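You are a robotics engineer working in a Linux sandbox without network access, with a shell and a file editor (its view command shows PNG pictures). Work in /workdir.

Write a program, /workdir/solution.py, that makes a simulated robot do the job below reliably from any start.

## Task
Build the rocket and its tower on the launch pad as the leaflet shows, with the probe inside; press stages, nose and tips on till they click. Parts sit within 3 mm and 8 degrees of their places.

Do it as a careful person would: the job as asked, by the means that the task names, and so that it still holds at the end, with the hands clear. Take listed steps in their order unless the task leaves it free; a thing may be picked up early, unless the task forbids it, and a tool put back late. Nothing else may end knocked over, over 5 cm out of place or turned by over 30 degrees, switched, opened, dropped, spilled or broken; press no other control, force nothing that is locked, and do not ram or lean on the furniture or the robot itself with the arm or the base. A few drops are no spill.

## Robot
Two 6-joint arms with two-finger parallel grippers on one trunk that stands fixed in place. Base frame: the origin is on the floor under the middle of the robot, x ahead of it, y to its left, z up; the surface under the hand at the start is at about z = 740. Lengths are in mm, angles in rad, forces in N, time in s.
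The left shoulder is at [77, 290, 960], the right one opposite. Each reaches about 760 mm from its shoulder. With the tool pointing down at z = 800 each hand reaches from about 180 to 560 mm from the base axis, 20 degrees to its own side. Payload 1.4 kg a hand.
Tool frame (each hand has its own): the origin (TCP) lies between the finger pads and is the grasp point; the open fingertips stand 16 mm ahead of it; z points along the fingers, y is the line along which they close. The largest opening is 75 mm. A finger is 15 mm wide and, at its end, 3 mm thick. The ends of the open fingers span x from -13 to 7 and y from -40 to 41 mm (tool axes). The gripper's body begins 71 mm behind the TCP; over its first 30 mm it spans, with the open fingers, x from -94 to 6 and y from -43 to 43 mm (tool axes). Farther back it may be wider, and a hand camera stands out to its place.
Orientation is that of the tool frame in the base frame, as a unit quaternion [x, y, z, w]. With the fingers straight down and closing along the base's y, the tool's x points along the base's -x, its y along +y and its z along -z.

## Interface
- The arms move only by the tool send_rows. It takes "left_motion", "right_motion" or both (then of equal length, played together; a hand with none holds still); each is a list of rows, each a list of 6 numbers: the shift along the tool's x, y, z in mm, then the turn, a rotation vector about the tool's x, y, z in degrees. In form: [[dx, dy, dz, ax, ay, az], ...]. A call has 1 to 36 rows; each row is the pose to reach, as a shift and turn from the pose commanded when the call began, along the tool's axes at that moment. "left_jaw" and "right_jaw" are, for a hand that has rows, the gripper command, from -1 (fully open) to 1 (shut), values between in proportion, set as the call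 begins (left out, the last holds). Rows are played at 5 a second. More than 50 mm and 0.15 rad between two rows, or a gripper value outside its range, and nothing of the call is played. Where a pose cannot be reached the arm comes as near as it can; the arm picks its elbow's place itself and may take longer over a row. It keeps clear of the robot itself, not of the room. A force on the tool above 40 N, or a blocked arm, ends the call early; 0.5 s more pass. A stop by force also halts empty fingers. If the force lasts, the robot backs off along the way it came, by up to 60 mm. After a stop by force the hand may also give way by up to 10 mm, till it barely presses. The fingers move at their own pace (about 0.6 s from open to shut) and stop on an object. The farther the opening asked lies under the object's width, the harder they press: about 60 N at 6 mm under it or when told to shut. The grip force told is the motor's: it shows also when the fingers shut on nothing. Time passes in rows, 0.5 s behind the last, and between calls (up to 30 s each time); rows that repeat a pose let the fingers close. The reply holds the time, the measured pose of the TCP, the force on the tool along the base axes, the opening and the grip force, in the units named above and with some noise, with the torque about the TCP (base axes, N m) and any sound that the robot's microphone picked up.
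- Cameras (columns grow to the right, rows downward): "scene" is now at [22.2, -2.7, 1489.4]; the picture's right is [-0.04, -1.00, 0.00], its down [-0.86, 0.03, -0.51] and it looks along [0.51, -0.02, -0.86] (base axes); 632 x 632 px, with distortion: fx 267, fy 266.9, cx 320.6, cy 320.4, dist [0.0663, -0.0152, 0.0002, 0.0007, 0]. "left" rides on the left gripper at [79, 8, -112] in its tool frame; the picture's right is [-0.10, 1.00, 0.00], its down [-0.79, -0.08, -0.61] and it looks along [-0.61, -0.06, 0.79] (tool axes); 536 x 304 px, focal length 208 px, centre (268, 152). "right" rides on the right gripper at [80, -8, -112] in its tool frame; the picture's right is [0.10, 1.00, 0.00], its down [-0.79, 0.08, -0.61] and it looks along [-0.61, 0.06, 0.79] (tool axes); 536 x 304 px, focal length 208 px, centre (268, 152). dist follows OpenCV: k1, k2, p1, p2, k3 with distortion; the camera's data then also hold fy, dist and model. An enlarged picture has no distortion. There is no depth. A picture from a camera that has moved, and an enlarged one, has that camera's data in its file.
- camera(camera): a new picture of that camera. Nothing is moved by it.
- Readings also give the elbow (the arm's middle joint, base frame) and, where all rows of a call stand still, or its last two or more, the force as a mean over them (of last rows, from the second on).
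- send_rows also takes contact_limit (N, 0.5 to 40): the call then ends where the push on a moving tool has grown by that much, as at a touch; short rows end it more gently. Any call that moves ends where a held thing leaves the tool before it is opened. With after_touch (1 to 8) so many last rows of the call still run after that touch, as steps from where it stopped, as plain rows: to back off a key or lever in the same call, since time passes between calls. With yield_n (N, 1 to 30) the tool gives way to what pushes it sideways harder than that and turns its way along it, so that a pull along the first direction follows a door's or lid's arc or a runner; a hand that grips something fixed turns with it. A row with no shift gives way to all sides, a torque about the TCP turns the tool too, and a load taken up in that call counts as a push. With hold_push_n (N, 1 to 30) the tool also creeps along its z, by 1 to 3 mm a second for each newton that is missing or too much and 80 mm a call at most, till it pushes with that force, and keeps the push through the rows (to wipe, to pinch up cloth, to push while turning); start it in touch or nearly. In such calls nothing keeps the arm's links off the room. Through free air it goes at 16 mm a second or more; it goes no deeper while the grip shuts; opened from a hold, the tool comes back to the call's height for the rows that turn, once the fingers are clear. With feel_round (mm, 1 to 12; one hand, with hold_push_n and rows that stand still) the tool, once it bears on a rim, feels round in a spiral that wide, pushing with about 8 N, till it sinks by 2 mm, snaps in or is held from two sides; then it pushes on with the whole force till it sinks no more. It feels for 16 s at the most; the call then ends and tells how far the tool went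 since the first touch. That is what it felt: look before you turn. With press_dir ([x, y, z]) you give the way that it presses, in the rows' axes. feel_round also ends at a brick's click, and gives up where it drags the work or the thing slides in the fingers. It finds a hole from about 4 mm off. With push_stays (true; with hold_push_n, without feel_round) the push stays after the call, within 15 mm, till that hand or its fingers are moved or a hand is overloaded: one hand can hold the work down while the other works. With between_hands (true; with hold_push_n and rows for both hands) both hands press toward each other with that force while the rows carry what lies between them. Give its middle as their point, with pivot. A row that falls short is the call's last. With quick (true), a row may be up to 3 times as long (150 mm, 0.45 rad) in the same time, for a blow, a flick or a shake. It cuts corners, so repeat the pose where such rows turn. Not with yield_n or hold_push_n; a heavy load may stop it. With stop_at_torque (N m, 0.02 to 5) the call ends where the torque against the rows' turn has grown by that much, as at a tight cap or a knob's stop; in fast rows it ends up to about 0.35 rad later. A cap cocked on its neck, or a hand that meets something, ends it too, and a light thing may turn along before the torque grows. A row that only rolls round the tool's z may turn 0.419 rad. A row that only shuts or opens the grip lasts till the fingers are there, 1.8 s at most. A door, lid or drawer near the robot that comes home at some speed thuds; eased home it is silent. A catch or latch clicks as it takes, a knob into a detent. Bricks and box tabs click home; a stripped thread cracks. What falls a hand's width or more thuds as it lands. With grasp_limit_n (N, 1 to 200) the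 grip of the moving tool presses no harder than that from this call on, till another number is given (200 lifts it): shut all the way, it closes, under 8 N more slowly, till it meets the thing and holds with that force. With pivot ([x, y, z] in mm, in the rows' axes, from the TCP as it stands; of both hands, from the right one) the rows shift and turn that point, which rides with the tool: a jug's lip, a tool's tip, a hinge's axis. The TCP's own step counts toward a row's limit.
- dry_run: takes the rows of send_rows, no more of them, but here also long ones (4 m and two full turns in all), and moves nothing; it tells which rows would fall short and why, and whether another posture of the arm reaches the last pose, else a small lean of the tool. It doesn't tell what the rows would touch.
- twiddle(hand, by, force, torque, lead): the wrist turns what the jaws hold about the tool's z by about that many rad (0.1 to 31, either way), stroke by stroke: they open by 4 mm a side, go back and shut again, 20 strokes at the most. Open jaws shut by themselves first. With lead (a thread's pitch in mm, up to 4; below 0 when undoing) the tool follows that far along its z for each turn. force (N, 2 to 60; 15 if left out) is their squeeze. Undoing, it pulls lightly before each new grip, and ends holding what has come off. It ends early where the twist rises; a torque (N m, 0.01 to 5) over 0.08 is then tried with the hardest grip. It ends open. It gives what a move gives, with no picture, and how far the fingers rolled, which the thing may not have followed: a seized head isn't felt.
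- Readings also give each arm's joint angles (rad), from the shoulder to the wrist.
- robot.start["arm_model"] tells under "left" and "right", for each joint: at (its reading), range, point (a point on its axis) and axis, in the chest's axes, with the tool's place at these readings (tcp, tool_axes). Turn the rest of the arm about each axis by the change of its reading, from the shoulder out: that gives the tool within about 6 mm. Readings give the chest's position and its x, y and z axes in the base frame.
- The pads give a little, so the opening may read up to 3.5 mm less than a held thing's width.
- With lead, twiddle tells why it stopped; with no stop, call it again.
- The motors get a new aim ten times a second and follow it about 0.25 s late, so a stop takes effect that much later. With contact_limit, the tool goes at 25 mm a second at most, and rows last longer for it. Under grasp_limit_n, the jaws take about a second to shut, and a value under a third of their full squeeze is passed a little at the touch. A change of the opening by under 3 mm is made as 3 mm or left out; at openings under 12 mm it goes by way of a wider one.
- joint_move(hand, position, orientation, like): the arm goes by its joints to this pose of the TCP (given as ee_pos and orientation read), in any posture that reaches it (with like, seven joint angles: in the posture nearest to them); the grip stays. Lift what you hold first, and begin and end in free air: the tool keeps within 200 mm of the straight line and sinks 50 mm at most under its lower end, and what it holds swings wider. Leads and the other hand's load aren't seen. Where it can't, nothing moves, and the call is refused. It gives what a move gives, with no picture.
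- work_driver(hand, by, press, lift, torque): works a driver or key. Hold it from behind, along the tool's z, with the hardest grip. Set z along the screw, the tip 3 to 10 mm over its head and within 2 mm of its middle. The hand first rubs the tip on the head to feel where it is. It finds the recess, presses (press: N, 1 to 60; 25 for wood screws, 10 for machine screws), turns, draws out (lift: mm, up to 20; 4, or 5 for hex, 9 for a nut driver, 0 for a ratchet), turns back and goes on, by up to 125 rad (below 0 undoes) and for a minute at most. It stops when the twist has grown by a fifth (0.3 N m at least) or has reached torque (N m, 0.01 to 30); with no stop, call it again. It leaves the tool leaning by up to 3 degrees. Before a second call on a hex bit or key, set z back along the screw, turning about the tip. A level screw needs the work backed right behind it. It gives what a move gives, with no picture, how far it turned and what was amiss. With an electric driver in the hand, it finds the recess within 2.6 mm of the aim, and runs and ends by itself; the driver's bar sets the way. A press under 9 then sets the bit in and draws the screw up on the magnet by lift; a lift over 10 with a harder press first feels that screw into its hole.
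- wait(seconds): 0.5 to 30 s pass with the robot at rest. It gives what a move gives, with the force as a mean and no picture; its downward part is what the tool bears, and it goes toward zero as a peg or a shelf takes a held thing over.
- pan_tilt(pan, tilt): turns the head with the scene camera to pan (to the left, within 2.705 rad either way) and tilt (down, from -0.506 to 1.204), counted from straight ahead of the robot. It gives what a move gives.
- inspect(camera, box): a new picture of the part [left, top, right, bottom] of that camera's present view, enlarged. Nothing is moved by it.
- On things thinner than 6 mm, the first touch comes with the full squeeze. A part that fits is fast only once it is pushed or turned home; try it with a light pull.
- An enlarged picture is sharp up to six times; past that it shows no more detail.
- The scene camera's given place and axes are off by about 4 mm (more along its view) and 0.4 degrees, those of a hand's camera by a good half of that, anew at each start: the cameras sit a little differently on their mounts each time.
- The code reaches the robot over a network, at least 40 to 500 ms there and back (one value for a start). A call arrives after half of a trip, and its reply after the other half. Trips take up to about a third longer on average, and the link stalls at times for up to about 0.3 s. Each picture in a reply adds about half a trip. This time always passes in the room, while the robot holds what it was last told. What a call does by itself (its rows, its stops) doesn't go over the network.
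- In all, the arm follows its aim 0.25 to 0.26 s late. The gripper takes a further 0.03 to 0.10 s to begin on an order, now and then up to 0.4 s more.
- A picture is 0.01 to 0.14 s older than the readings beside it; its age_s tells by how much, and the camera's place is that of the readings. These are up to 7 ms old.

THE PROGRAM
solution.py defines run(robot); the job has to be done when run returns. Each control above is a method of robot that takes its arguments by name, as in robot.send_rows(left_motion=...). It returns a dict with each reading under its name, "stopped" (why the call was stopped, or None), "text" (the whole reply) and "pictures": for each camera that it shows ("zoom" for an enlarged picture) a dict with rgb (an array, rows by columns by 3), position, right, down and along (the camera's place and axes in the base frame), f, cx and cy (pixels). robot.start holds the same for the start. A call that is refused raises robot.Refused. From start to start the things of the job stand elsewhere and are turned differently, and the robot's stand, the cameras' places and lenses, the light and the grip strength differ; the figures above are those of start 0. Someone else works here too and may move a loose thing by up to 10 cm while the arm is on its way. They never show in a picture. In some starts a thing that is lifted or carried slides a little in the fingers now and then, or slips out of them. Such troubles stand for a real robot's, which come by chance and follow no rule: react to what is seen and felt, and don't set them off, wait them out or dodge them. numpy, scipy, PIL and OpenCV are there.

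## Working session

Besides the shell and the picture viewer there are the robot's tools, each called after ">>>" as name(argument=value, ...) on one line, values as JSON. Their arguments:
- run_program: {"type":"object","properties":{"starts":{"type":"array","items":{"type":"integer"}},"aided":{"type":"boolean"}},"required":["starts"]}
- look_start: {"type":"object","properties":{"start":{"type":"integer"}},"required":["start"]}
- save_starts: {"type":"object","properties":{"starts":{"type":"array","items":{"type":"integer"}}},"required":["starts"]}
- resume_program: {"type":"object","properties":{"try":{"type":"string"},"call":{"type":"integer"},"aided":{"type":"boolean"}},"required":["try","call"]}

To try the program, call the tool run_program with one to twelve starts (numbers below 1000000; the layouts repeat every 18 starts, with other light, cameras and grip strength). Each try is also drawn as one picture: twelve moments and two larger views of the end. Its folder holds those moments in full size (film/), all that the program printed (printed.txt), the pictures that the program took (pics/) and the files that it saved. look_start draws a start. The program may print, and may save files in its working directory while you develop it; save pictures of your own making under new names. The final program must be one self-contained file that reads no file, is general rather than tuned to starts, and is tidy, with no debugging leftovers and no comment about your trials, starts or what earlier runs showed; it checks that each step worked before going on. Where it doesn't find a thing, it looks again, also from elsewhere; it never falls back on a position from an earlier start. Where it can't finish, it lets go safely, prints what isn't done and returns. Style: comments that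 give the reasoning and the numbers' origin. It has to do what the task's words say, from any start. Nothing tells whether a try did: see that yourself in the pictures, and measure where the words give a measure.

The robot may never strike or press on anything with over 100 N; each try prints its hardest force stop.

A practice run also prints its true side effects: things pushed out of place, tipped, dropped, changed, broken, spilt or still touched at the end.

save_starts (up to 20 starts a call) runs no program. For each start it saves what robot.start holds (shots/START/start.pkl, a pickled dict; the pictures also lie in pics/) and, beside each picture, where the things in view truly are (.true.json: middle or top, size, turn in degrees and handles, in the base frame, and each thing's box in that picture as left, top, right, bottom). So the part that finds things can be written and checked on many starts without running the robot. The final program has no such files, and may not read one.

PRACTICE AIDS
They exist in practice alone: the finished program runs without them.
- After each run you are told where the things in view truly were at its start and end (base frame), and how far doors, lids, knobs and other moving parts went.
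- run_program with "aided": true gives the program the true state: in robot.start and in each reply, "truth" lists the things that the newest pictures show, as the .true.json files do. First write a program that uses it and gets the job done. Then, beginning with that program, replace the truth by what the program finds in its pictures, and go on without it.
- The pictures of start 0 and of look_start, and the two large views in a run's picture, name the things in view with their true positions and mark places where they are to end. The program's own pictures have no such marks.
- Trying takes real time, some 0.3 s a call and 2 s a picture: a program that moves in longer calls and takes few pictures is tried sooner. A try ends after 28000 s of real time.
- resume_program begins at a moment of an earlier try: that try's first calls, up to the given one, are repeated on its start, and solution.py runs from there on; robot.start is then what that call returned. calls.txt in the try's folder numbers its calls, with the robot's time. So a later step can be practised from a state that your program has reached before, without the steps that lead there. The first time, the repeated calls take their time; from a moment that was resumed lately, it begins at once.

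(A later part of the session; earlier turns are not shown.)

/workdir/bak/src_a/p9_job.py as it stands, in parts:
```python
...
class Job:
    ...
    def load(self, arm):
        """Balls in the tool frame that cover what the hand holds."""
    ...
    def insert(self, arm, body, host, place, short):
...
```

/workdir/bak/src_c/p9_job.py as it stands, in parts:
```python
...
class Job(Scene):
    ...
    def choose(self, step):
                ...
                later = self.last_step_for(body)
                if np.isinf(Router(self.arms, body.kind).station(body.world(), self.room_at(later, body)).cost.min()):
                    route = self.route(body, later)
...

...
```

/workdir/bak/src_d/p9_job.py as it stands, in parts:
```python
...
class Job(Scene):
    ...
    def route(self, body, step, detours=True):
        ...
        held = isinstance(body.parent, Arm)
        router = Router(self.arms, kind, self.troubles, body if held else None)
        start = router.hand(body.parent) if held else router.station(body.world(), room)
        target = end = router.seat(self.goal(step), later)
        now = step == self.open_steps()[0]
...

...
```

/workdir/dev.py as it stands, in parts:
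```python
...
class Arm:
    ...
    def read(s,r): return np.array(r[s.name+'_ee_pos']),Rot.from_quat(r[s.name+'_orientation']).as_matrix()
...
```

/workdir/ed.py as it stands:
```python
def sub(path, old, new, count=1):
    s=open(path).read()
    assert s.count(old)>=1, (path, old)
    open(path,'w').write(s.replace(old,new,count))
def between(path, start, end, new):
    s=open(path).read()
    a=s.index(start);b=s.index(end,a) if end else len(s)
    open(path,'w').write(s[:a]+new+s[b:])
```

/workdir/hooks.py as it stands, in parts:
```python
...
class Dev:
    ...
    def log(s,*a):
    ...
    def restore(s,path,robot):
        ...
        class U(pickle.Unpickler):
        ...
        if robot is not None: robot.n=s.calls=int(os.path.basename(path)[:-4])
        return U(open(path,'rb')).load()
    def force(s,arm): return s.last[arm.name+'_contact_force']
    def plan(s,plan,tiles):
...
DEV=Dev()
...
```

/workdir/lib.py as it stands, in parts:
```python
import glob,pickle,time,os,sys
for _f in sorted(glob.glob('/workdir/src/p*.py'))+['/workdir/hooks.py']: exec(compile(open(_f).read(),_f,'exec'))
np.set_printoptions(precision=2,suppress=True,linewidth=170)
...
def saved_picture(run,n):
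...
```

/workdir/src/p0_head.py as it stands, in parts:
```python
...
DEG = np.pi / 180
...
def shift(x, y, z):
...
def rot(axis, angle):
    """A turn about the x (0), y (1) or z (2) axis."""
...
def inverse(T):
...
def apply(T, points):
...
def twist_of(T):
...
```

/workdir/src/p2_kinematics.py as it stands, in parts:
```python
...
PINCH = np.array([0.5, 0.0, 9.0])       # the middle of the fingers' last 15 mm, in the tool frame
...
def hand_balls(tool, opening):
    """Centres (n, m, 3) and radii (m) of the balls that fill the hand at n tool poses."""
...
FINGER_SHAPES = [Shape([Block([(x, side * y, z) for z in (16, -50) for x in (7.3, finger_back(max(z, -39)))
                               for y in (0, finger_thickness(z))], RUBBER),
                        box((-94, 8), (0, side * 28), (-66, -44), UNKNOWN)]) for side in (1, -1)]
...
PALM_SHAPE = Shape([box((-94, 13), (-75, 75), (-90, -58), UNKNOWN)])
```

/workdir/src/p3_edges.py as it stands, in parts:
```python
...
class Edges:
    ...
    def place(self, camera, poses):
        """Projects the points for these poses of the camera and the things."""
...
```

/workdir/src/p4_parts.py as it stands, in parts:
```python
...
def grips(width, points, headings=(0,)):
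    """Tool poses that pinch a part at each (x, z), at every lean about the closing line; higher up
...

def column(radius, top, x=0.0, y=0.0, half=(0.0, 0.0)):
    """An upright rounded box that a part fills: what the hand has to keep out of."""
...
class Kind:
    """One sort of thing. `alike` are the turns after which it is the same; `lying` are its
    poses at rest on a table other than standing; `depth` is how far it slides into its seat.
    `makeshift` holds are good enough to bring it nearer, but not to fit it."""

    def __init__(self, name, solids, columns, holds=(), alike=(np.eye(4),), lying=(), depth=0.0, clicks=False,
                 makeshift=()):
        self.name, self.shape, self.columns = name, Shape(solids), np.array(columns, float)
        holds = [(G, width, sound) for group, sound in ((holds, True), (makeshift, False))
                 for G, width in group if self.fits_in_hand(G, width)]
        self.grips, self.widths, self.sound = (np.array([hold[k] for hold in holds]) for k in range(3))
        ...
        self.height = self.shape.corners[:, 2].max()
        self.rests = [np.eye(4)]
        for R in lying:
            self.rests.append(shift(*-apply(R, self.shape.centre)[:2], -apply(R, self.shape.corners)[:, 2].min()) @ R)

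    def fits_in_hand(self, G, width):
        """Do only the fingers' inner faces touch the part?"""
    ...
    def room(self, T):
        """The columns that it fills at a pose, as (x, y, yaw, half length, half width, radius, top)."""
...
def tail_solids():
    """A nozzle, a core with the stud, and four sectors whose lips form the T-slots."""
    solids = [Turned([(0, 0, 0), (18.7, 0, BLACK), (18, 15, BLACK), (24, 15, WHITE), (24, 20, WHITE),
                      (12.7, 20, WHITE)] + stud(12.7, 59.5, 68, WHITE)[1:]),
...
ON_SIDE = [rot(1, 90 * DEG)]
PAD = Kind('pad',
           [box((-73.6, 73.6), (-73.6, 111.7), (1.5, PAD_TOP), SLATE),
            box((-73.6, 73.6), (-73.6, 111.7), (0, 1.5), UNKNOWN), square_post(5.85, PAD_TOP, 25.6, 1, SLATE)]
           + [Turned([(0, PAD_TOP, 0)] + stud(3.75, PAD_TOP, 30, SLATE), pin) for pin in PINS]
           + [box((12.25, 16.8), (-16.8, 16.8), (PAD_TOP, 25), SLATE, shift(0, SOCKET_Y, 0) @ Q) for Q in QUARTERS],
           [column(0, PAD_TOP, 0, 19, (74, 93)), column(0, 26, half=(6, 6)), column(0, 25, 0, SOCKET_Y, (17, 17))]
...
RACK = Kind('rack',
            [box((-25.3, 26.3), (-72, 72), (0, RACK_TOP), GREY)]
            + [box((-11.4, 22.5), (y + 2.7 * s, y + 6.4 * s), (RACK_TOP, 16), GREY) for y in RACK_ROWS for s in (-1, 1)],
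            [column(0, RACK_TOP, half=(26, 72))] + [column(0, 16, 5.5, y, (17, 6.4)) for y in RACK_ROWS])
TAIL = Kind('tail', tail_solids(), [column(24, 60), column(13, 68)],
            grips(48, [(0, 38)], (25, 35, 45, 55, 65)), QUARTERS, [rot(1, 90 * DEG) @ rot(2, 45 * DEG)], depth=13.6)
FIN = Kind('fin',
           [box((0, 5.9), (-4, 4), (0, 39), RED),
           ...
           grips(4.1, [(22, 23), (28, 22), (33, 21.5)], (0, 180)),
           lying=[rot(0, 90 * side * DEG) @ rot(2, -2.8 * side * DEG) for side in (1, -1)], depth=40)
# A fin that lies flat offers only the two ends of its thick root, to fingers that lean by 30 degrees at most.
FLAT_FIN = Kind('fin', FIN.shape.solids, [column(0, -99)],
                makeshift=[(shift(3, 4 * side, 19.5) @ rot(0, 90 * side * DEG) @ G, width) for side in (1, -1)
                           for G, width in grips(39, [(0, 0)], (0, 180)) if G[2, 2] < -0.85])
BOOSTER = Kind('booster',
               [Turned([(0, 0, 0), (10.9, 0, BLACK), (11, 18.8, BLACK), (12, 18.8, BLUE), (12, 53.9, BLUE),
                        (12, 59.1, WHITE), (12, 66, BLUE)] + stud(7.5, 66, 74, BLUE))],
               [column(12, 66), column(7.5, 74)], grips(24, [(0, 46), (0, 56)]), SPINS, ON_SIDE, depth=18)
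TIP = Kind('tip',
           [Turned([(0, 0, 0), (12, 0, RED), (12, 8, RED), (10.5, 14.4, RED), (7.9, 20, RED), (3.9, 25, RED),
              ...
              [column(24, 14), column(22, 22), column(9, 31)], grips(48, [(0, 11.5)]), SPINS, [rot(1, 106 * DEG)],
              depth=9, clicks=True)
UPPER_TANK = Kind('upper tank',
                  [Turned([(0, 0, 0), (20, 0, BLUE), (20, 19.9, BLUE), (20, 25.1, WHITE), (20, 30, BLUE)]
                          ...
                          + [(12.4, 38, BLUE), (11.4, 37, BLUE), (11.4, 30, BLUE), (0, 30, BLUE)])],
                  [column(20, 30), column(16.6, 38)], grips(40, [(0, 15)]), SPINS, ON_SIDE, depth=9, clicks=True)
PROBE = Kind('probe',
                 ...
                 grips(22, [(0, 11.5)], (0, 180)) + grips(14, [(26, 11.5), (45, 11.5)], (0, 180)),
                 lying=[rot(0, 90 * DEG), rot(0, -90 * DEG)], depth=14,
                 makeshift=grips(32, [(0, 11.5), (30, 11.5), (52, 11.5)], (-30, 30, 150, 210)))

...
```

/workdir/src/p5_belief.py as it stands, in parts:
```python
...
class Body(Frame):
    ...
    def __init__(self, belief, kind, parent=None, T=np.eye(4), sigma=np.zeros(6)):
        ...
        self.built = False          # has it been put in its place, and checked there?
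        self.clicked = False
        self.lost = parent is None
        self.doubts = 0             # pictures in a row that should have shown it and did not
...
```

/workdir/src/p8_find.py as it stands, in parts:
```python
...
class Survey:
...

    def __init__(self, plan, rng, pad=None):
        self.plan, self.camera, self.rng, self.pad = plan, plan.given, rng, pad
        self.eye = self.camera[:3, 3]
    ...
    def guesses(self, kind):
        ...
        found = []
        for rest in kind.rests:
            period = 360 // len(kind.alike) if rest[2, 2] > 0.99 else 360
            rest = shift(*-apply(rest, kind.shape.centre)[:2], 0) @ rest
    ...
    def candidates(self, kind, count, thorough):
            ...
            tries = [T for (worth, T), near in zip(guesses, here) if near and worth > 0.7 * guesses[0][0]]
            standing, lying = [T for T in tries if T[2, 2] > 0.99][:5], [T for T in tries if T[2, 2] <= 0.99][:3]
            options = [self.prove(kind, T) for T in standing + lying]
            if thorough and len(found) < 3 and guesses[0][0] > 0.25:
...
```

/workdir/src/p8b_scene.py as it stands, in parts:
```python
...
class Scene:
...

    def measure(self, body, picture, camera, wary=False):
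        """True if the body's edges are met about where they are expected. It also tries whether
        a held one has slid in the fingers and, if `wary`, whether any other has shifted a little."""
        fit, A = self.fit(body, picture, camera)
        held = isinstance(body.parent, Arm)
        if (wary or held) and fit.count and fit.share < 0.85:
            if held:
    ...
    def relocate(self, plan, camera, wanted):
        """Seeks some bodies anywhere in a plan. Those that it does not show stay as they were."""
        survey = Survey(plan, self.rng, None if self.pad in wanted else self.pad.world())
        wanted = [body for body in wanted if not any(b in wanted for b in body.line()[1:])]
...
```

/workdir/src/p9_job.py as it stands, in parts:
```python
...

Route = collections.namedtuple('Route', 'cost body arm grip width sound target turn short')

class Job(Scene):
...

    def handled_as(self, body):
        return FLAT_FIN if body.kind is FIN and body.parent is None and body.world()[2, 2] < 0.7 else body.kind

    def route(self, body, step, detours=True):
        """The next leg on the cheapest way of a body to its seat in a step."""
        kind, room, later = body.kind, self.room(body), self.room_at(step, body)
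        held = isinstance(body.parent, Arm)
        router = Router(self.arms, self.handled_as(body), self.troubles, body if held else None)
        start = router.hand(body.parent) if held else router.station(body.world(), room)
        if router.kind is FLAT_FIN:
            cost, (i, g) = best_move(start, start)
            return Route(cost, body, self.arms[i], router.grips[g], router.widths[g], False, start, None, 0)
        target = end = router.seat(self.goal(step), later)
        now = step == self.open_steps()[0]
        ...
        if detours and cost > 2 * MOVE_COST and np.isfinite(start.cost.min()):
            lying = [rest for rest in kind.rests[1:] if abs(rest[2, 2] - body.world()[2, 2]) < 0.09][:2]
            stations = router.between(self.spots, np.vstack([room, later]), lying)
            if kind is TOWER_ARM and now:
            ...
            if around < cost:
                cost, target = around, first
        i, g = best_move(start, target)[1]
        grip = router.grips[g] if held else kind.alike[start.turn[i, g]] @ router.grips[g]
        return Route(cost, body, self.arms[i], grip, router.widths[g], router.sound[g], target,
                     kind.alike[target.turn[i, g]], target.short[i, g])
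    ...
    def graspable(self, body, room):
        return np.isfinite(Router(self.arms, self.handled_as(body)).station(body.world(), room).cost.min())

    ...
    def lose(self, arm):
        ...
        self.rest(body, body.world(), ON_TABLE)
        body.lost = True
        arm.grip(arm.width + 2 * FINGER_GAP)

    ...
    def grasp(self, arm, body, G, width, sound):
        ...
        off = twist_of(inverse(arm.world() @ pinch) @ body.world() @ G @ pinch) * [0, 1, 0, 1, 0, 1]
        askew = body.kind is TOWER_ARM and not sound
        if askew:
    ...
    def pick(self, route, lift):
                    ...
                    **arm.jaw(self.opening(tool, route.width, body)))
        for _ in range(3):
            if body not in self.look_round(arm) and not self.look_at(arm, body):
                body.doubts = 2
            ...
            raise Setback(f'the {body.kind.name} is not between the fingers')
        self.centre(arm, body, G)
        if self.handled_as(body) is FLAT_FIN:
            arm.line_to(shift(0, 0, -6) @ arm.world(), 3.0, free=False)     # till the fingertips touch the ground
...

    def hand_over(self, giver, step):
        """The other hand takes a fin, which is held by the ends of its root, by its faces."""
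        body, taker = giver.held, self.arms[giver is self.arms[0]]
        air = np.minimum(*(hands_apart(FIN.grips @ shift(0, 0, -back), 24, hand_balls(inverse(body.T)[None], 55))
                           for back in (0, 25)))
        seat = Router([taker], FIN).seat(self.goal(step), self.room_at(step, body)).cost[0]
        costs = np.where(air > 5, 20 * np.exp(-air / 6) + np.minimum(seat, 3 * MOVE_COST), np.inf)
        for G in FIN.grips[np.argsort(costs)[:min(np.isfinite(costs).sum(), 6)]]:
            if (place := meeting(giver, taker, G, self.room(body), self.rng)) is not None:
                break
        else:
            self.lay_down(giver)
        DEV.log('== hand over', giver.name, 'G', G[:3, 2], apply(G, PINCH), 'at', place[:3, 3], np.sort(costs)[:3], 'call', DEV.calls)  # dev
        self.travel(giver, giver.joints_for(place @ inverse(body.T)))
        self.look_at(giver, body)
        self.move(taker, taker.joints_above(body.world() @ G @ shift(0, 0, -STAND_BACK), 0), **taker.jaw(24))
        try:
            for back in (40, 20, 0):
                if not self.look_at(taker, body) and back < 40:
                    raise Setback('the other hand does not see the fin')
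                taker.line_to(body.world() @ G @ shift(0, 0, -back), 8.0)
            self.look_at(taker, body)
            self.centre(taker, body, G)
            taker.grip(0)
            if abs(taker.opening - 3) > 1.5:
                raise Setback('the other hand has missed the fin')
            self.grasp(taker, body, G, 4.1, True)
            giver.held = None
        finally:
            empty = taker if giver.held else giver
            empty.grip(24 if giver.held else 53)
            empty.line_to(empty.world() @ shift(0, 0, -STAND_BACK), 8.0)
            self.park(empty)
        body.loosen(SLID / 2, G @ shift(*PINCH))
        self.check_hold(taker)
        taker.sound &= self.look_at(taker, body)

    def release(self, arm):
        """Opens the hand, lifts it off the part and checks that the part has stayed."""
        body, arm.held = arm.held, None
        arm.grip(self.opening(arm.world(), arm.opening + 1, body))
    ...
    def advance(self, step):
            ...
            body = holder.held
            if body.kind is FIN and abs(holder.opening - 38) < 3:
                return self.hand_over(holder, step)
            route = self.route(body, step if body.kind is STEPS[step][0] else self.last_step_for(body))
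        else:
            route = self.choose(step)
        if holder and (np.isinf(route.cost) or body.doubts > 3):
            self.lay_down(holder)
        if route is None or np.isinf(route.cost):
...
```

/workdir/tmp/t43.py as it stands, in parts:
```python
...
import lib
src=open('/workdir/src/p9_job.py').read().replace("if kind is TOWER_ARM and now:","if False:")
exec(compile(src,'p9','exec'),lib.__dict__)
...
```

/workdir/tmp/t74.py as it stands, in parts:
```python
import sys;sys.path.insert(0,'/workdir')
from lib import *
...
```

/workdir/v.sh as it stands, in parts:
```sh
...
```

```bash
cd /workdir && cp -r src bak/src_l && cat > tmp/e.py <<'E'
import sys;sys.path.insert(0,'/workdir')
from ed import *
P='src/p4_parts.py'
sub(P,'''def column(radius''','''def end_grips(length, ground, points, most):
    """The same for a part that lies, its axis `ground` mm over the table: they pinch its two ends,
    at each (x, height over the table), and lean by `most` degrees at most."""
    return [(shift(0, ground * side, length / 2) @ rot(0, 90 * side * DEG) @ G, length) for side in (1, -1)
            for G, _ in grips(length, points, (0, 180)) if -G[2, 2] > np.cos((most + 1) * DEG)]


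def by_ends(G):
    return abs(G[2, 1]) > 0.5


def column(radius''')
sub(P,'''    poses at rest on a table other than standing; `depth` is how far it slides into its seat.
    `makeshift` holds are good enough to bring it nearer, but not to fit it."""
''','''    poses at rest on its side; one that `upends` may also land on its head. `depth` is how far it slides
    into its seat. `makeshift` holds are good enough to bring it nearer, but not to fit it."""
''')
sub(P,'''                 makeshift=()):
        self.name''','''                 makeshift=(), upends=False):
        self.name''')
sub(P,"for G, width in group if self.fits_in_hand(G, width)]","for G, width in group if by_ends(G) or self.fits_in_hand(G, width)]")
sub(P,'''        self.rests = [np.eye(4)]
        for R in lying:
            self.rests.append(shift(*-apply(R, self.shape.centre)[:2], -apply(R, self.shape.corners)[:, 2].min()) @ R)
''','''        self.rests = [np.eye(4)] + [self.resting(R) for R in lying]
        self.rests_after_fall = self.rests + [self.resting(rot(0, np.pi))] * upends

    def resting(self, R):
        return shift(*-apply(R, self.shape.centre)[:2], -apply(R, self.shape.corners)[:, 2].min()) @ R
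''')
sub(P,"(18.7, 0, BLACK), (18, 15, BLACK)","(18.7, 0, BLACK), (13, 15, BLACK)")
sub(P,'''QUARTERS, [rot(1, 90 * DEG) @ rot(2, 45 * DEG)], depth=13.6)''','''QUARTERS, [rot(1, 90 * DEG) @ rot(2, 45 * DEG)], depth=13.6,
            makeshift=end_grips(68, 24, [(0, 24)], 45), upends=True)''')
between(P,"depth=40)\n# A fin that lies flat","BOOSTER = ",'''depth=40,
           makeshift=end_grips(39, 4, [(3, 0)], 30))    # lying flat, it offers only the ends of its thick root
''')
sub(P,'''SPINS, ON_SIDE,
                  depth=8.5, clicks=True)''','''SPINS, ON_SIDE,
                  depth=8.5, clicks=True, makeshift=end_grips(55, 24, [(0, 24)], 0), upends=True)''')
sub(P,'''              depth=9, clicks=True)
UPPER''','''              depth=9, clicks=True, upends=True)
UPPER''')
sub(P,'''SPINS, ON_SIDE, depth=9, clicks=True)''','''SPINS, ON_SIDE, depth=9, clicks=True,
                  upends=True)''')
sub(P,'''                 lying=[rot(0, 90 * DEG), rot(0, -90 * DEG)], depth=14,
                 makeshift=grips(32, [(0, 11.5), (30, 11.5), (52, 11.5)], (-30, 30, 150, 210)))''',
'''                 lying=[rot(0, 90 * side * DEG) @ rot(2, -4.3 * side * DEG) for side in (1, -1)], depth=14,
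                 makeshift=grips(32, [(0, 11.5), (30, 11.5), (52, 11.5)], (-30, 30, 150, 210))
                 + end_grips(12, 9, [(20, 0), (56, 0)], 45), upends=True)''')

P='src/p5_belief.py'
sub(P,"        self.clicked = False\n","        self.clicked = self.fallen = False\n")

P='src/p8_find.py'
sub(P,'''    def __init__(self, plan, rng, pad=None):
        self.plan, self.camera, self.rng, self.pad = plan, plan.given, rng, pad''','''    def __init__(self, plan, rng, pad, fallen):
        self.plan, self.camera, self.rng = plan, plan.given, rng
        self.pad, self.fallen = pad, fallen     # the pad's pose if it is known; the kinds of which one has been dropped''')
sub(P,'''        for rest in kind.rests:
            period = 360 // len(kind.alike) if rest[2, 2] > 0.99 else 360''','''        for rest in kind.rests_after_fall if kind in self.fallen else kind.rests:
            period = 360 // len(kind.alike) if abs(rest[2, 2]) > 0.99 else 360''')
sub(P,'''            standing, lying = [T for T in tries if T[2, 2] > 0.99][:5], [T for T in tries if T[2, 2] <= 0.99][:3]
            options = [self.prove(kind, T) for T in standing + lying]''','''            standing, lying, upended = ([T for T in tries if round(0.51 * T[2, 2]) == up] for up in (1, 0, -1))
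            lying = lying[:3]
            options = [self.prove(kind, T) for T in standing[:5] + lying + upended[:3]]''')

P='src/p8b_scene.py'
sub(P,"None if self.pad in wanted else self.pad.world())","None if self.pad in wanted else self.pad.world(),\n                        {body.kind for body in wanted if body.fallen})")
sub(P,'''        fit, A = self.fit(body, picture, camera)
        held = isinstance(body.parent, Arm)
''','''        held = isinstance(body.parent, Arm)
        if wary and not held and body.kind is TAIL and abs(body.world()[2, 2]) < 0.7:
            self.find_roll(body, picture, camera)
        fit, A = self.fit(body, picture, camera)
''')
sub(P,'''    def measure(self, body''','''    def find_roll(self, body, picture, camera):
        """A tail that lies may have rolled its slots any way: this takes the roll that fits best."""
        def share(roll):
            body.relabel(rot(2, roll))
            fit, _ = self.fit(body, picture, camera, np.diag(spread((2, 2, 4), 1) ** 2))
            body.relabel(rot(2, -roll))
            return fit.share + 0.05 * (roll == 0)

        if roll := max(np.arange(-4, 5) * 10 * DEG, key=share):
            DEV.log('    rolled', roll / DEG)  # dev
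            body.relabel(rot(2, roll))
            body.loosen(spread((2, 2, 4), 1))

    def measure(self, body''')

P='src/p9_job.py'
between(P,"    def handled_as(self, body):","    def route(self",'')
between(P,"        router = Router(self.arms, self.handled_as(body), self.troubles","        target = end = router.seat",'''        router = Router(self.arms, kind, self.troubles, body if held else None)
        start = router.hand(body.parent) if held else router.station(body.world(), room)
''')
sub(P,'''            lying = [rest for rest in kind.rests[1:] if abs(rest[2, 2] - body.world()[2, 2]) < 0.09][:2]
''','''            lying = sorted(kind.rests[1:], key=lambda rest: np.linalg.norm(rest[2, :3] - body.world()[2, :3])
                           if kind in FLAT_KINDS else abs(rest[2, 2] - body.world()[2, 2]))[:int(not upright)]
''')
sub(P,'''        held = isinstance(body.parent, Arm)
        router''','''        held, upright = isinstance(body.parent, Arm), body.world()[2, 2] > 0.97
        router''')
sub(P,'''                cost, target = around, first
''','''                cost, target = around, first
            if np.isinf(cost) and kind in FLAT_KINDS and not held and not upright:
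                cost, target = start.cost.min() + 4 * MOVE_COST, start      # picked up, it is handed over
''')
sub(P,"Router(self.arms, self.handled_as(body)).station","Router(self.arms, body.kind).station")
sub(P,"        body.lost = True\n        arm.grip(","        body.lost = body.fallen = True\n        arm.grip(")
sub(P,"askew = body.kind is TOWER_ARM and not sound","askew = body.kind is TOWER_ARM and not sound and not by_ends(G)")
sub(P,"if self.handled_as(body) is FLAT_FIN:","if body.kind is FIN and by_ends(G):")
between(P,"    def hand_over(self","    def release(self",'''    def hand_over(self, giver, step):
        """The other hand takes the part with a grip that can stand it up. False if there is no way to."""
        body, kind, taker = giver.held, giver.held.kind, self.arms[giver is self.arms[0]]
        wide = giver.opening + 15
        air = np.minimum(*(hands_apart(kind.grips @ shift(0, 0, -back), kind.widths + 20, hand_balls(inverse(body.T)[None], wide))
                           for back in (0, 25)))
        onward = Router([taker], kind).seat(self.goal(step), self.room_at(step, body)).cost[0]
        from_above = kind.sound & (kind.grips[:, 2, 2] < -0.5)
        costs = np.where((air > 5) & from_above, 20 * np.exp(-air / 6) + np.minimum(onward, 3 * MOVE_COST), np.inf)
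        for g in np.argsort(costs)[:min(np.isfinite(costs).sum(), 6)]:
            G, width = kind.grips[g], kind.widths[g]
            if (place := meeting(giver, taker, G, self.room(body), self.rng)) is not None:
                break
        else:
            return False
        DEV.log('== hand over', giver.name, 'G', G[:3, 2], apply(G, PINCH), 'at', place[:3, 3], np.sort(costs)[:3], 'call', DEV.calls)  # dev
        self.travel(giver, giver.joints_for(place @ inverse(body.T)))
        self.check_hold(giver)
        self.look_at(giver, body)
        self.move(taker, taker.joints_above(body.world() @ G @ shift(0, 0, -STAND_BACK), 0), **taker.jaw(width + 20))
        try:
            for back in (40, 20, 0):
                if not self.look_at(taker, body) and back < 40:
                    raise Setback(f'the other hand does not see the {kind.name}')
                taker.line_to(body.world() @ G @ shift(0, 0, -back), 8.0)
            self.look_at(taker, body)
            self.centre(taker, body, G)
            taker.grip(0)
            if abs(taker.opening - width + 1) > 1.5:
                raise Setback(f'the other hand has missed the {kind.name}')
            self.grasp(taker, body, G, width, True)
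            giver.held = None
        finally:
            empty = taker if giver.held else giver
            empty.grip(width + 20 if giver.held else wide)
            empty.line_to(empty.world() @ shift(0, 0, -STAND_BACK), 8.0)
            self.park(empty)
        body.loosen(SLID / 2, G @ shift(*PINCH))
        self.check_hold(taker)
        taker.sound &= self.look_at(taker, body)
        return True

''')
sub(P,'''            if body.kind is FIN and abs(holder.opening - 38) < 3:
                return self.hand_over(holder, step)
            route = self.route(body, step if body.kind is STEPS[step][0] else self.last_step_for(body))
''','''            route = self.route(body, step if body.kind is STEPS[step][0] else self.last_step_for(body))
            if np.isinf(route.cost) and body.kind in FLAT_KINDS and body.doubts < 2:
                if self.hand_over(holder, self.last_step_for(body) if body.kind is not STEPS[step][0] else step):
                    return
''')
sub(P,'''Route = collections.namedtuple(''','''FLAT_KINDS = FIN, TOWER_ARM     # once these have fallen over, one hand alone cannot stand them up
Route = collections.namedtuple(''')
E
python3 tmp/e.py && grep -n "Survey(" -r src tmp/*.py | grep -v "^tmp" ; grep -n "PINCH =\|FULL_OPENING =" src/*; cat tmp/t74.py; sed -n 24,83p src/p1_shapes.py; ls runs/042_start2 runs/042_start2/ck runs/042_start2/pics | head -60
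```

```text
src/p8b_scene.py:190:        survey = Survey(plan, self.rng, None if self.pad in wanted else self.pad.world(),
src/p2_kinematics.py:10:FULL_OPENING = 75.0
src/p2_kinematics.py:12:PINCH = np.array([0.5, 0.0, 9.0])       # the middle of the fingers' last 15 mm, in the tool frame
import sys;sys.path.insert(0,'/workdir')
from lib import *
exec(open('body_h.py').read());DO={0:3,13:1}
np.set_printoptions(precision=1,suppress=True,linewidth=200)
first=True
for run in sys.argv[1:]:
    cks=sorted(int(f[:-4]) for f in os.listdir(f'runs/{run}/ck'))
    job=DEV.restore(f'runs/{run}/ck/{cks[-1]}.pkl',None)
    job.skip=set()
    b=next(b for b in job.stock if b.kind is TAIL);T=b.world()
    print(run,cks,'lost',b.lost,'at',apply(T,b.kind.shape.centre),'axis',T[:3,2],'x',T[:3,0])
    room=job.room(b);R=Router(job.arms,TAIL)
    s=R.station(T,room);s0=R.station(T,room[:0]);print('  graspable',np.isfinite(s.cost).sum(1),s.cost.min(1),'in empty room',np.isfinite(s0.cost).sum(1),s0.cost.min(1))
    for o in job.bodies():
        if o is not b and np.linalg.norm((job.middle(o)-job.middle(b))[:2,3])<200:
            print('   ',o.kind.name,job.middle(o)[:2,3],'without it',np.isfinite(R.station(T,job.room(b,o)).cost).sum(),'itself graspable',o.kind not in (PAD,RACK) and job.graspable(o,job.room(o)))
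    t=time.time();r=job.route(b,0);print('  route',r.cost,time.time()-t)
class Turned:
    """A solid of revolution. Its outline runs from the axis at the bottom out, up and back in;
    each (radius, height, colour) gives the colour of the stretch that ends there."""

    def __init__(self, outline, at=(0, 0)):
        self.r, self.z, colour = np.array(outline, float).T
        self.colour = colour[1:].astype(int)
        self.at = np.array([at[0], at[1], 0.0])
        self.dr, self.dz = np.diff(self.r), np.diff(self.z)

    def fixed_edges(self):
        """Rings where the colour changes or the outline bends by over 20 degrees."""
        slope = np.arctan2(self.dz, self.dr)
        for k in range(1, len(self.dr)):
            if self.colour[k] != self.colour[k - 1] or abs(wrap(slope[k] - slope[k - 1])) > 20 * DEG:
                a = 2 * np.pi * fractions(2 * np.pi * self.r[k])
                c, s = np.cos(a), np.sin(a)
                yield (np.c_[self.r[k] * c, self.r[k] * s, self.z[k] + 0 * a] + self.at,
                       np.c_[-s, c, 0 * a])

    def outline_edges(self, eye):
        """The lines along which the sight from `eye` grazes each conical stretch."""
        e = eye - self.at
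        for r, z, dr, dz in zip(self.r, self.z, self.dr, self.dz):
            if dz < 1.5:
                continue
            cos = (r + dr * (e[2] - z) / dz) / (np.hypot(e[0], e[1]) + 1e-9)
            if abs(cos) < 1:
                s = fractions(np.hypot(dr, dz))[:, None]
                for a in np.arctan2(e[1], e[0]) + np.arccos(cos) * np.array([-1, 1]):
                    along = np.array([dr * np.cos(a), dr * np.sin(a), dz])
                    foot = np.array([r * np.cos(a), r * np.sin(a), z]) + self.at
                    yield foot + s * along, np.tile(unit(along), (len(s), 1))

    def hit(self, eye, rays):
        """For each ray: distance to the first face it meets, that face's normal and its colour."""
        e = eye - self.at
        dx, dy, dw = rays.T[:, :, None]
        r, z, dr = self.r[:-1], self.z[:-1], self.dr
        flat = np.abs(self.dz) < 0.05
        dz = np.where(flat, 1.0, self.dz)
        r0, r1 = r + dr * (e[2] - z) / dz, dr * dw / dz     # the cone's radius along the ray
        a, b = dx * dx + dy * dy - r1 * r1, e[0] * dx + e[1] * dy - r0 * r1
        with np.errstate(invalid='ignore', divide='ignore'):
            root = np.sqrt(b * b - a * (e[0] ** 2 + e[1] ** 2 - r0 * r0))
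            t = np.where(flat, (z - e[2]) / dw, (-b - np.sign(dz) * root) / a)
            s = np.where(flat, (np.hypot(e[0] + t * dx, e[1] + t * dy) - r) / (dr + 1e-9),
                         (e[2] + t * dw - z) / dz)
            t = np.where((s >= 0) & (s <= 1) & (t > 0), t, np.inf)
        k = t.argmin(1)
        t = t.min(1)
        out = unit(e[:2] + np.where(np.isfinite(t), t, 0)[:, None] * rays[:, :2])
        return t, unit(np.c_[out * self.dz[k, None], -dr[k]]), self.colour[k]

    def corners(self):
        a = np.arange(12) * np.pi / 6
        return np.vstack([np.c_[r * np.cos(a), r * np.sin(a), z + 0 * a]
                          for r, z in zip(self.r, self.z)]) + self.at


runs/042_start2:
calls.txt
ck
film
film.png
log.txt
ov
pics
printed.txt
scenes2.pkl
solution.py
tiles.pkl
trace.pkl

runs/042_start2/ck:
105.pkl
114.pkl
134.pkl
144.pkl
194.pkl
253.pkl
28.pkl
311.pkl
370.pkl
38.pkl
55.pkl
71.pkl
76.pkl
81.pkl
94.pkl

runs/042_start2/pics:
000_left.json
000_left.png
000_right.json
000_right.png
000_scene.json
000_scene.png
005_scene.json
005_scene.png
006_zoom.json
006_zoom.png
007_zoom.json
007_zoom.png
008_zoom.json
008_zoom.png
009_zoom.json
009_zoom.png
010_zoom.json
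010_zoom.png
011_zoom.json
011_zoom.png
012_zoom.json
012_zoom.png
013_zoom.json
013_zoom.png
014_zoom.json
014_zoom.png
015_zoom.json
015_zoom.png
```

```bash
cd /workdir && cat > tmp/e.py <<'E'
import sys;sys.path.insert(0,'/workdir')
from ed import *
sub('src/p8_find.py',"if round(0.51 * T[2, 2]) == up]","if int(T[2, 2] / 0.99) == up]")
P='src/p9_job.py'
between(P,"            lying = sorted(kind.rests[1:]","            stations = router.between",'''            lying = [] if upright or kind in FLAT_KINDS else [min(kind.rests[1:], key=lambda rest: abs(rest - body.world())[2, 2])]
''')
between(P,"        for _ in range(3):\n            if body not in self.look_round(arm)","        self.centre(arm, body, G)\n        if body.kind is FIN",'''
        def moved():
            """So far from where it was thought to be, it may need another grip."""
            return np.linalg.norm(twist_of(inverse(tool) @ body.world() @ G) / spread(8, 20)) > 1

        for _ in range(3):
            if (body not in self.look_round(arm) or body.fallen) and not self.look_at(arm, body):
                body.doubts = 2
                raise Mishap(f'the {body.kind.name} is not where it was')
            if moved():
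                return
            # The fingers come straight down on either side of it.
            miss, _ = arm.miss(body.world() @ G, PINCH)
            if (aside := np.linalg.norm(miss[3:5])) > 2.5:
                arm.line_to(shift(0, 0, -miss[5]) @ body.world() @ G)
            if aside < 7:
                break
        tool = body.world() @ G
        arm.line_to(shift(0, 0, 1.5) @ tool)
        if (not self.look_at(arm, body) and body.doubts) or moved():
            body.doubts = 2
            raise Setback(f'the {body.kind.name} is not between the fingers')
''')
sub('hooks.py',"        return U(open(path,'rb')).load()","        job=U(open(path,'rb')).load()\n        for b in job.stock: b.__dict__.setdefault('fallen',b.lost or (b.kind is not NOSE and b.parent is None and b.world()[2,2]<.9))\n        return job")
E
python3 tmp/e.py; OMP_NUM_THREADS=1 python3 tmp/t74.py 042_start4 042_start7 042_start9 2>&1 | grep -v "without it"; W=150 ./v.sh 042_start2 "DROP" 30; grep -n "pic 1[2-5] \|pic 2[3-5] " runs/042_start2/log.txt | cut -c1-150
```

```text
042_start4 [28, 37, 77, 78, 79, 80] lost False at [243.4 -88.2 769.4] axis [-0.9 -0.3  0.3] x [ 0.2 -0.9 -0.4]
  graspable [44 33] [0.7 1.2] in empty room [54 52] [0.6 1.1]
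  route 13.495542209997154 4.152015447616577
042_start7 [28, 38, 44, 45, 46, 47] lost False at [316.  155.7 766.6] axis [-0.4  0.9 -0.1] x [-0.9 -0.3  0.4]
  graspable [44 29] [0.5 0.4] in empty room [64 33] [0.5 0.4]
  route 13.508905901862189 3.8606417179107666
042_start9 [27, 39, 55] lost False at [667.9 213.4 763.9] axis [ 0.5  0.9 -0. ] x [-0.8  0.5 -0.2]
  graspable [4 0] [5.5 inf] in empty room [6 0] [3.7 inf]
  route 22.190191849205515 2.2461178302764893
== DROP tail [448.82 293.18 854.39] call 39
 !! heard: thud
!! SETBACK DROP tail
== recover []
!! SETBACK the tail is not in the hand
== recover ['tail']
== step 0 pick tail left cost 4.21 lean -30 at [441. 389. 771.] seat short 0 t 309 call 55
!! SETBACK the tail is not where it was
== recover ['tail']
== step 0 pick tail left cost 4.21 lean -30 at [441. 389. 771.] seat short 0 t 353 call 71
!! SETBACK the tail is not where it was
== recover ['tail']
== step 0 pick tail left cost 4.2 lean -30 at [441. 389. 771.] seat short 0 t 366 call 76
!! SETBACK the tail is not where it was
== recover ['tail']
== step 0 pick tail left cost 18.44 lean 7 at [437. 383. 772.] table short 0.0 t 384 call 81
 centred after 5 [-1.24 -0.16 -0.23 -1.86 -0.98 -2.65]
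== step 0 deliver tail left cost 13.32 lean 9 at [447. 456. 773.] table short 0.0 t 416 call 94
 put down [-0.13 -0.22 0.47 2.09 -2.54 1.01] [0.5, -0.9, 1.8]
== step 0 pick tail left cost 3.97 lean -30 at [455. 451. 771.] seat short 0 t 449 call 105
 centred after 1 [ 0.15 0.08 0.22 -1.01 1.14 -0.76]
== step 0 deliver tail left cost 1.26 lean 60 at [549. -18. 796.] seat short 0 t 470 call 114
 (7 hovers)
 landed [-0.22 0.36 11.87] [-0.04 -0.1 -0.14] F [0.7, 0.7, 1.0]
 (2) slide 4 [-1.52 -0.48 0.1 ] [ 0.1 -0.02 -0.2 ] F [1.0, -1.8, 1.4]
 slid [-0.39 0.5 0.87] [ 0.05 -0.21 -0.31] F [1.1, -1.4, 0.6]
 left [-0.21 0.14 0.15] [-0.06 -0.22 -0.3 ] F [-0.6, 0.8, -1.1]
== step 13 pick lower tank left cost 3.3 lean 38 at [570. 247. 779.] seat short 0 t 527 call 134
 centred after 1 [-0.02 0.29 -0.3 -0.85 -0.75 -1. ]
== step 13 deliver lower tank left cost 3.05 lean 38 at [550. -23. 853.] seat short 0 t 544 call 144
73:      pic 12 padd:190/0.95/0.6 rackk:251/0.89/0.6 finn:67/0.96/0.2 finn:77/0.95/0.4 finn:73/1.00/0.3 finn:73/1.00/0.3 taill:419/0.57/0.2 boosr:107/
78:      pic 13 taill:398/0.38/0.6 lowek:59/0.85/0.5 collr:85/0.91/0.2 probe:40/0.72/0.2 nosee:117/0.91/0.7
79:      pic 14 taill:638/0.33/0.8
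83:      pic 15 taill:288/0.41/0.2 lowek:130/0.84/0.2 collr:62/1.00/0.4 probe:34/0.71/0.1 nosee:125/0.91/0.6
109:      pic 23 taill:370/0.81/0.8 collr:84/0.92/0.6 probe:48/0.95/0.3 nosee:86/0.87/0.5
110:      pic 24 taill:631/0.71/1.4
114:      pic 25 taill:627/0.73/1.3
```

```bash
cd /workdir && cat > tmp/t76.py <<'E'
import sys;sys.path.insert(0,'/workdir')
from lib import *
def scenes(run):
    f=open(f'runs/{run}/scenes2.pkl','rb');out=[]
    while True:
        try: out.append(pickle.load(f))
        except EOFError: return out
K={k.name:k for k in (PAD,RACK,TAIL,FIN,BOOSTER,TIP,LOWER_TANK,COLLAR,UPPER_TANK,PROBE,NOSE,TOWER,TOWER_ARM)}
def picno(run):
    from tr import trace
    return [n for n,name,k,r,e in trace(run) if name in('camera','inspect')]
if __name__=='__main__':
  rng=np.random.default_rng(0)
  for run in sys.argv[1:]:
    nos=picno(run)
    for s in scenes(run):
        b=[(i,x) for i,x in enumerate(s['bodies']) if x[0]=='tail' and x[4] and x[4][0]>200 and not x[3]]
        if not b: continue
        i,x=b[0]
        pic=saved_picture(run,nos[s['pic']])
        T0=x[1];out=[]
        for roll in (np.arange(-4,5)*10 if abs(T0[2,2])<.7 else [0]):
            T=T0@rot(2,roll*DEG)
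            th=[(K[y[0]].shape,T if j==i else y[1]) for j,y in enumerate(s['bodies'])]+[(sh,s['tool']@shift(0,sd*s['opening']/2,0)) for sh,sd in zip(FINGER_SHAPES,(1,-1))]+[(PALM_SHAPE,s['tool'])]
            out.append(Fit(pic,s['cam'],th,[i],T,np.diag(spread((2,2,4),1)**2),rng).share)
        print(run,s['n'],round(T0[2,2],2),x[4][0],round(x[4][1],2),np.array(out))
E
OMP_NUM_THREADS=1 timeout 550 python3 tmp/t76.py 042_start2 042_start1 | head -70
```

```text
042_start2 3 1.0 279 0.98 [0.07]Traceback (most recent call last):
  File "/workdir/tmp/t76.py", line 20, in <module>
    pic=saved_picture(run,nos[s['pic']])
  File "/workdir/lib.py", line 7, in saved_picture
    f=glob.glob(f'/workdir/runs/{run}/pics/{n:03d}_*.png')[0]
      ~~~~~~~~~~~~~~~~~~~~~~~~~~~~~~~~~~~~~~~~~~~~~~~~~~~~^^^
IndexError: list index out of range
```

```bash
cd /workdir && ls runs/042_start2/pics | grep png | tr '\n' ' ' | cut -c1-900; echo; head -60 runs/042_start2/calls.txt | cut -c1-90 | tail -42; sed -n 1,40p src/p3_edges.py
```

```text
000_left.png 000_right.png 000_scene.png 005_scene.png 006_zoom.png 007_zoom.png 008_zoom.png 009_zoom.png 010_zoom.png 011_zoom.png 012_zoom.png 013_zoom.png 014_zoom.png 015_zoom.png 018_left.png 020_left.png 023_left.png 029_right.png 031_right.png 034_right.png 040_left.png 042_zoom.png 047_zoom.png 053_left.png 057_zoom.png 058_zoom.png 059_zoom.png 060_zoom.png 061_zoom.png 062_zoom.png 063_zoom.png 064_zoom.png 065_zoom.png 066_zoom.png 069_left.png 070_zoom.png 072_left.png 075_zoom.png 076_zoom.png 077_zoom.png 078_zoom.png 079_zoom.png 080_zoom.png 081_zoom.png 082_zoom.png 083_zoom.png 084_zoom.png 087_left.png 088_zoom.png 090_left.png 092_left.png 093_zoom.png 096_left.png 099_left.png 101_zoom.png 111_zoom.png 116_left.png 117_zoom.png 123_zoom.png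 126_left.png 129_zoom.png 133_zoom.png 137_left.png 138_zoom.png 145_zoom.png 151_zoom.png 155_zoom.png 159_left.png 162_zoom.p

19 53.5 s send_rows
20 53.6 s camera
21 61.9 s send_rows
22 63.2 s send_rows
23 68.0 s send_rows
24 68.2 s camera
25 72.3 s send_rows
26 72.4 s camera
27 77.7 s send_rows
28 77.8 s camera
29 84.5 s send_rows
30 92.4 s send_rows
31 94.3 s send_rows
32 94.4 s camera
33 97.1 s send_rows
34 97.2 s inspect
35 99.2 s send_rows
36 100.8 s send_rows
37 102.4 s send_rows
38 102.5 s inspect
39 105.2 s send_rows
40 106.5 s send_rows
41 107.3 s joint_move
42 108.2 s send_rows
43 108.3 s camera
44 132.7 s send_rows
45 133.7 s send_rows
46 133.8 s inspect
47 134.0 s inspect
48 134.2 s inspect
49 134.4 s inspect
50 134.6 s inspect
51 134.8 s inspect
52 135.0 s inspect
53 135.2 s inspect
54 135.4 s inspect
55 135.7 s inspect
56 147.7 s send_rows
57 147.8 s camera
58 148.3 s inspect
59 151.2 s send_rows
60 151.3 s camera

# ---------------------------------------------------------------------------
# Pictures: where a shape's edges should show, and where they do
# ---------------------------------------------------------------------------

class Picture:
    """A picture without distortion; `given` is the camera's pose as the robot reports it."""

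    def __init__(self, data):
        self.rgb = np.asarray(data['rgb'], np.float32)
        self.f = data['f']
        self.centre = np.array([data['cx'], data['cy']]) - 0.5    # as array indices
        self.size = np.array(self.rgb.shape[1::-1])
        axes = np.array([data['right'], data['down'], data['along']]).T
        self.given = pose(Rotation.from_matrix(axes).as_matrix(), data['position'])
        self.turn = np.eye(4)       # from the camera to the picture, where that is not as it was taken
        self.faintest = 0.1         # the strength from which an edge counts as met
        self.any_colour = True      # may a step of other colours than the expected ones stand in for it?
        self.blurred = {}

    def lens(self):
        return np.array([[self.f, 0, self.centre[0]], [0, self.f, self.centre[1]], [0, 0, 1]])

    def pixels(self, points):
        """Pixels of points that are given in the camera's frame."""
        return self.centre + self.f * points[..., :2] / np.maximum(points[..., 2:], 1e-3)

    def rays(self, pixels):
        return unit(np.c_[(pixels - self.centre) / self.f, np.ones(len(pixels))])

    def inside(self, pixels, margin=0):
        return np.all((pixels >= margin) & (pixels <= self.size - 1 - margin), axis=-1)

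    def sample(self, pixels, blur=0.6):
        """Colours at an (n, m, 2) array of pixels."""
        if blur not in self.blurred:
            self.blurred[blur] = cv2.GaussianBlur(self.rgb, (0, 0), blur)
        return cv2.remap(self.blurred[blur], pixels.astype(np.float32), None, cv2.INTER_LINEAR,
                         borderMode=cv2.BORDER_REPLICATE)
```

```bash
cd /workdir && python3 - <<'E'
s=open('tmp/t76.py').read()
s=s.replace("""    from tr import trace
    return [n for n,name,k,r,e in trace(run) if name in('camera','inspect')]""","""    return sorted(int(os.path.basename(f).split('_')[0]) for f in glob.glob(f'/workdir/runs/{run}/pics/*.png'))[3:]""")
open('tmp/t76.py','w').write(s)
E
sed -i 's/{n:03d}_\*/{n:03d}_*/' lib.py; OMP_NUM_THREADS=1 timeout 550 python3 tmp/t76.py 042_start2 042_start1 | head -70
```

```text
042_start2 3 1.0 279 0.98 [0.97]
042_start2 5 1.0 265 0.96 [0.96]
042_start2 8 1.0 446 0.93 [0.94]
042_start2 9 1.0 687 0.88 [0.88]
042_start2 13 -0.01 398 0.38 [0.95 0.93 0.54 0.38 0.39 0.52 0.68 0.96 0.96]
042_start2 14 -0.01 638 0.33 [0.87 0.54 0.48 0.34 0.34 0.37 0.56 0.76 0.86]
042_start2 15 -0.01 288 0.41 [0.93 0.85 0.48 0.34 0.44 0.47 0.38 0.85 0.96]
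042_start2 17 -0.01 396 0.37 [0.95 0.87 0.54 0.38 0.38 0.5  0.67 0.94 0.96]
042_start2 18 -0.01 638 0.33 [0.82 0.51 0.48 0.35 0.34 0.36 0.52 0.93 0.82]
042_start2 19 -0.01 291 0.45 [0.95 0.88 0.49 0.37 0.45 0.44 0.72 0.89 0.96]
042_start2 20 -0.01 398 0.38 [0.94 0.93 0.51 0.38 0.39 0.49 0.7  0.93 0.95]
042_start2 21 -0.01 640 0.33 [0.91 0.59 0.46 0.36 0.34 0.38 0.37 0.7  0.88]
042_start2 22 -0.01 292 0.41 [0.96 0.81 0.49 0.34 0.4  0.5  0.6  0.9  0.95]
042_start2 23 -0.0 370 0.81 [0.67 0.6  0.67 0.84 0.82 0.82 0.57 0.39 0.55]
042_start2 24 -0.0 631 0.71 [0.58 0.48 0.57 0.74 0.73 0.74 0.36 0.49 0.5 ]
042_start2 28 -0.0 625 0.84 [0.59 0.59 0.59 0.88 0.86 0.86 0.75 0.43 0.56]
042_start2 29 -0.0 401 0.87 [0.76 0.71 0.75 0.9  0.92 0.92 0.74 0.75 0.74]
042_start2 30 -0.0 566 0.7 [0.6  0.6  0.41 0.68 0.71 0.7  0.39 0.57 0.6 ]
042_start2 36 1.0 610 0.85 [0.85]
042_start2 37 1.0 303 0.88 [0.92]
042_start2 40 1.0 318 0.89 [0.89]
042_start2 45 1.0 337 0.9 [0.9]
042_start2 46 1.0 237 0.78 [0.75]
042_start2 48 1.0 306 0.88 [0.88]
042_start2 49 1.0 310 0.96 [0.94]
042_start2 50 1.0 223 0.93 [0.93]
042_start2 51 1.0 226 0.82 [0.83]
042_start2 52 1.0 205 0.81 [0.86]
042_start2 53 1.0 249 0.74 [0.76]
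042_start2 54 1.0 214 0.88 [0.85]
042_start2 55 1.0 252 0.72 [0.72]
042_start2 57 1.0 234 0.83 [0.85]
042_start2 59 1.0 249 0.7 [0.73]
042_start2 60 1.0 213 0.85 [0.86]
042_start2 61 1.0 212 0.81 [0.82]
042_start2 62 1.0 321 0.87 [0.85]
042_start2 67 1.0 335 0.88 [0.87]
042_start2 68 1.0 239 0.8 [0.8]
042_start2 70 1.0 311 0.94 [0.94]
042_start2 71 1.0 310 0.93 [0.92]
042_start2 72 1.0 225 0.93 [0.94]
042_start2 73 1.0 224 0.83 [0.86]
042_start2 74 1.0 206 0.87 [0.91]
042_start2 75 1.0 254 0.76 [0.78]
042_start2 76 1.0 215 0.87 [0.84]
042_start2 77 1.0 203 0.8 [0.79]
042_start2 78 1.0 209 0.93 [0.94]
042_start2 79 1.0 229 0.84 [0.85]
042_start2 81 1.0 249 0.7 [0.73]
042_start2 82 1.0 215 0.84 [0.78]
042_start2 83 1.0 249 0.79 [0.78]
042_start2 84 1.0 322 0.88 [0.84]
042_start2 89 1.0 336 0.86 [0.86]
042_start2 90 1.0 226 0.85 [0.85]
042_start2 92 1.0 312 0.91 [0.92]
042_start2 93 1.0 317 0.94 [0.93]
042_start2 94 1.0 225 0.92 [0.91]
042_start2 95 1.0 232 0.83 [0.85]
042_start2 97 1.0 255 0.73 [0.75]
042_start2 98 1.0 202 0.86 [0.85]
042_start2 99 1.0 205 0.81 [0.82]
042_start2 100 1.0 224 0.92 [0.93]
042_start2 101 1.0 231 0.84 [0.86]
042_start2 103 1.0 256 0.72 [0.76]
042_start2 105 1.0 215 0.8 [0.74]
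042_start2 106 1.0 294 0.85 [0.79]
042_start2 111 1.0 336 0.88 [0.88]
042_start2 112 1.0 228 0.85 [0.87]
042_start2 114 1.0 309 0.9 [0.91]
042_start2 115 1.0 316 0.94 [0.92]
```

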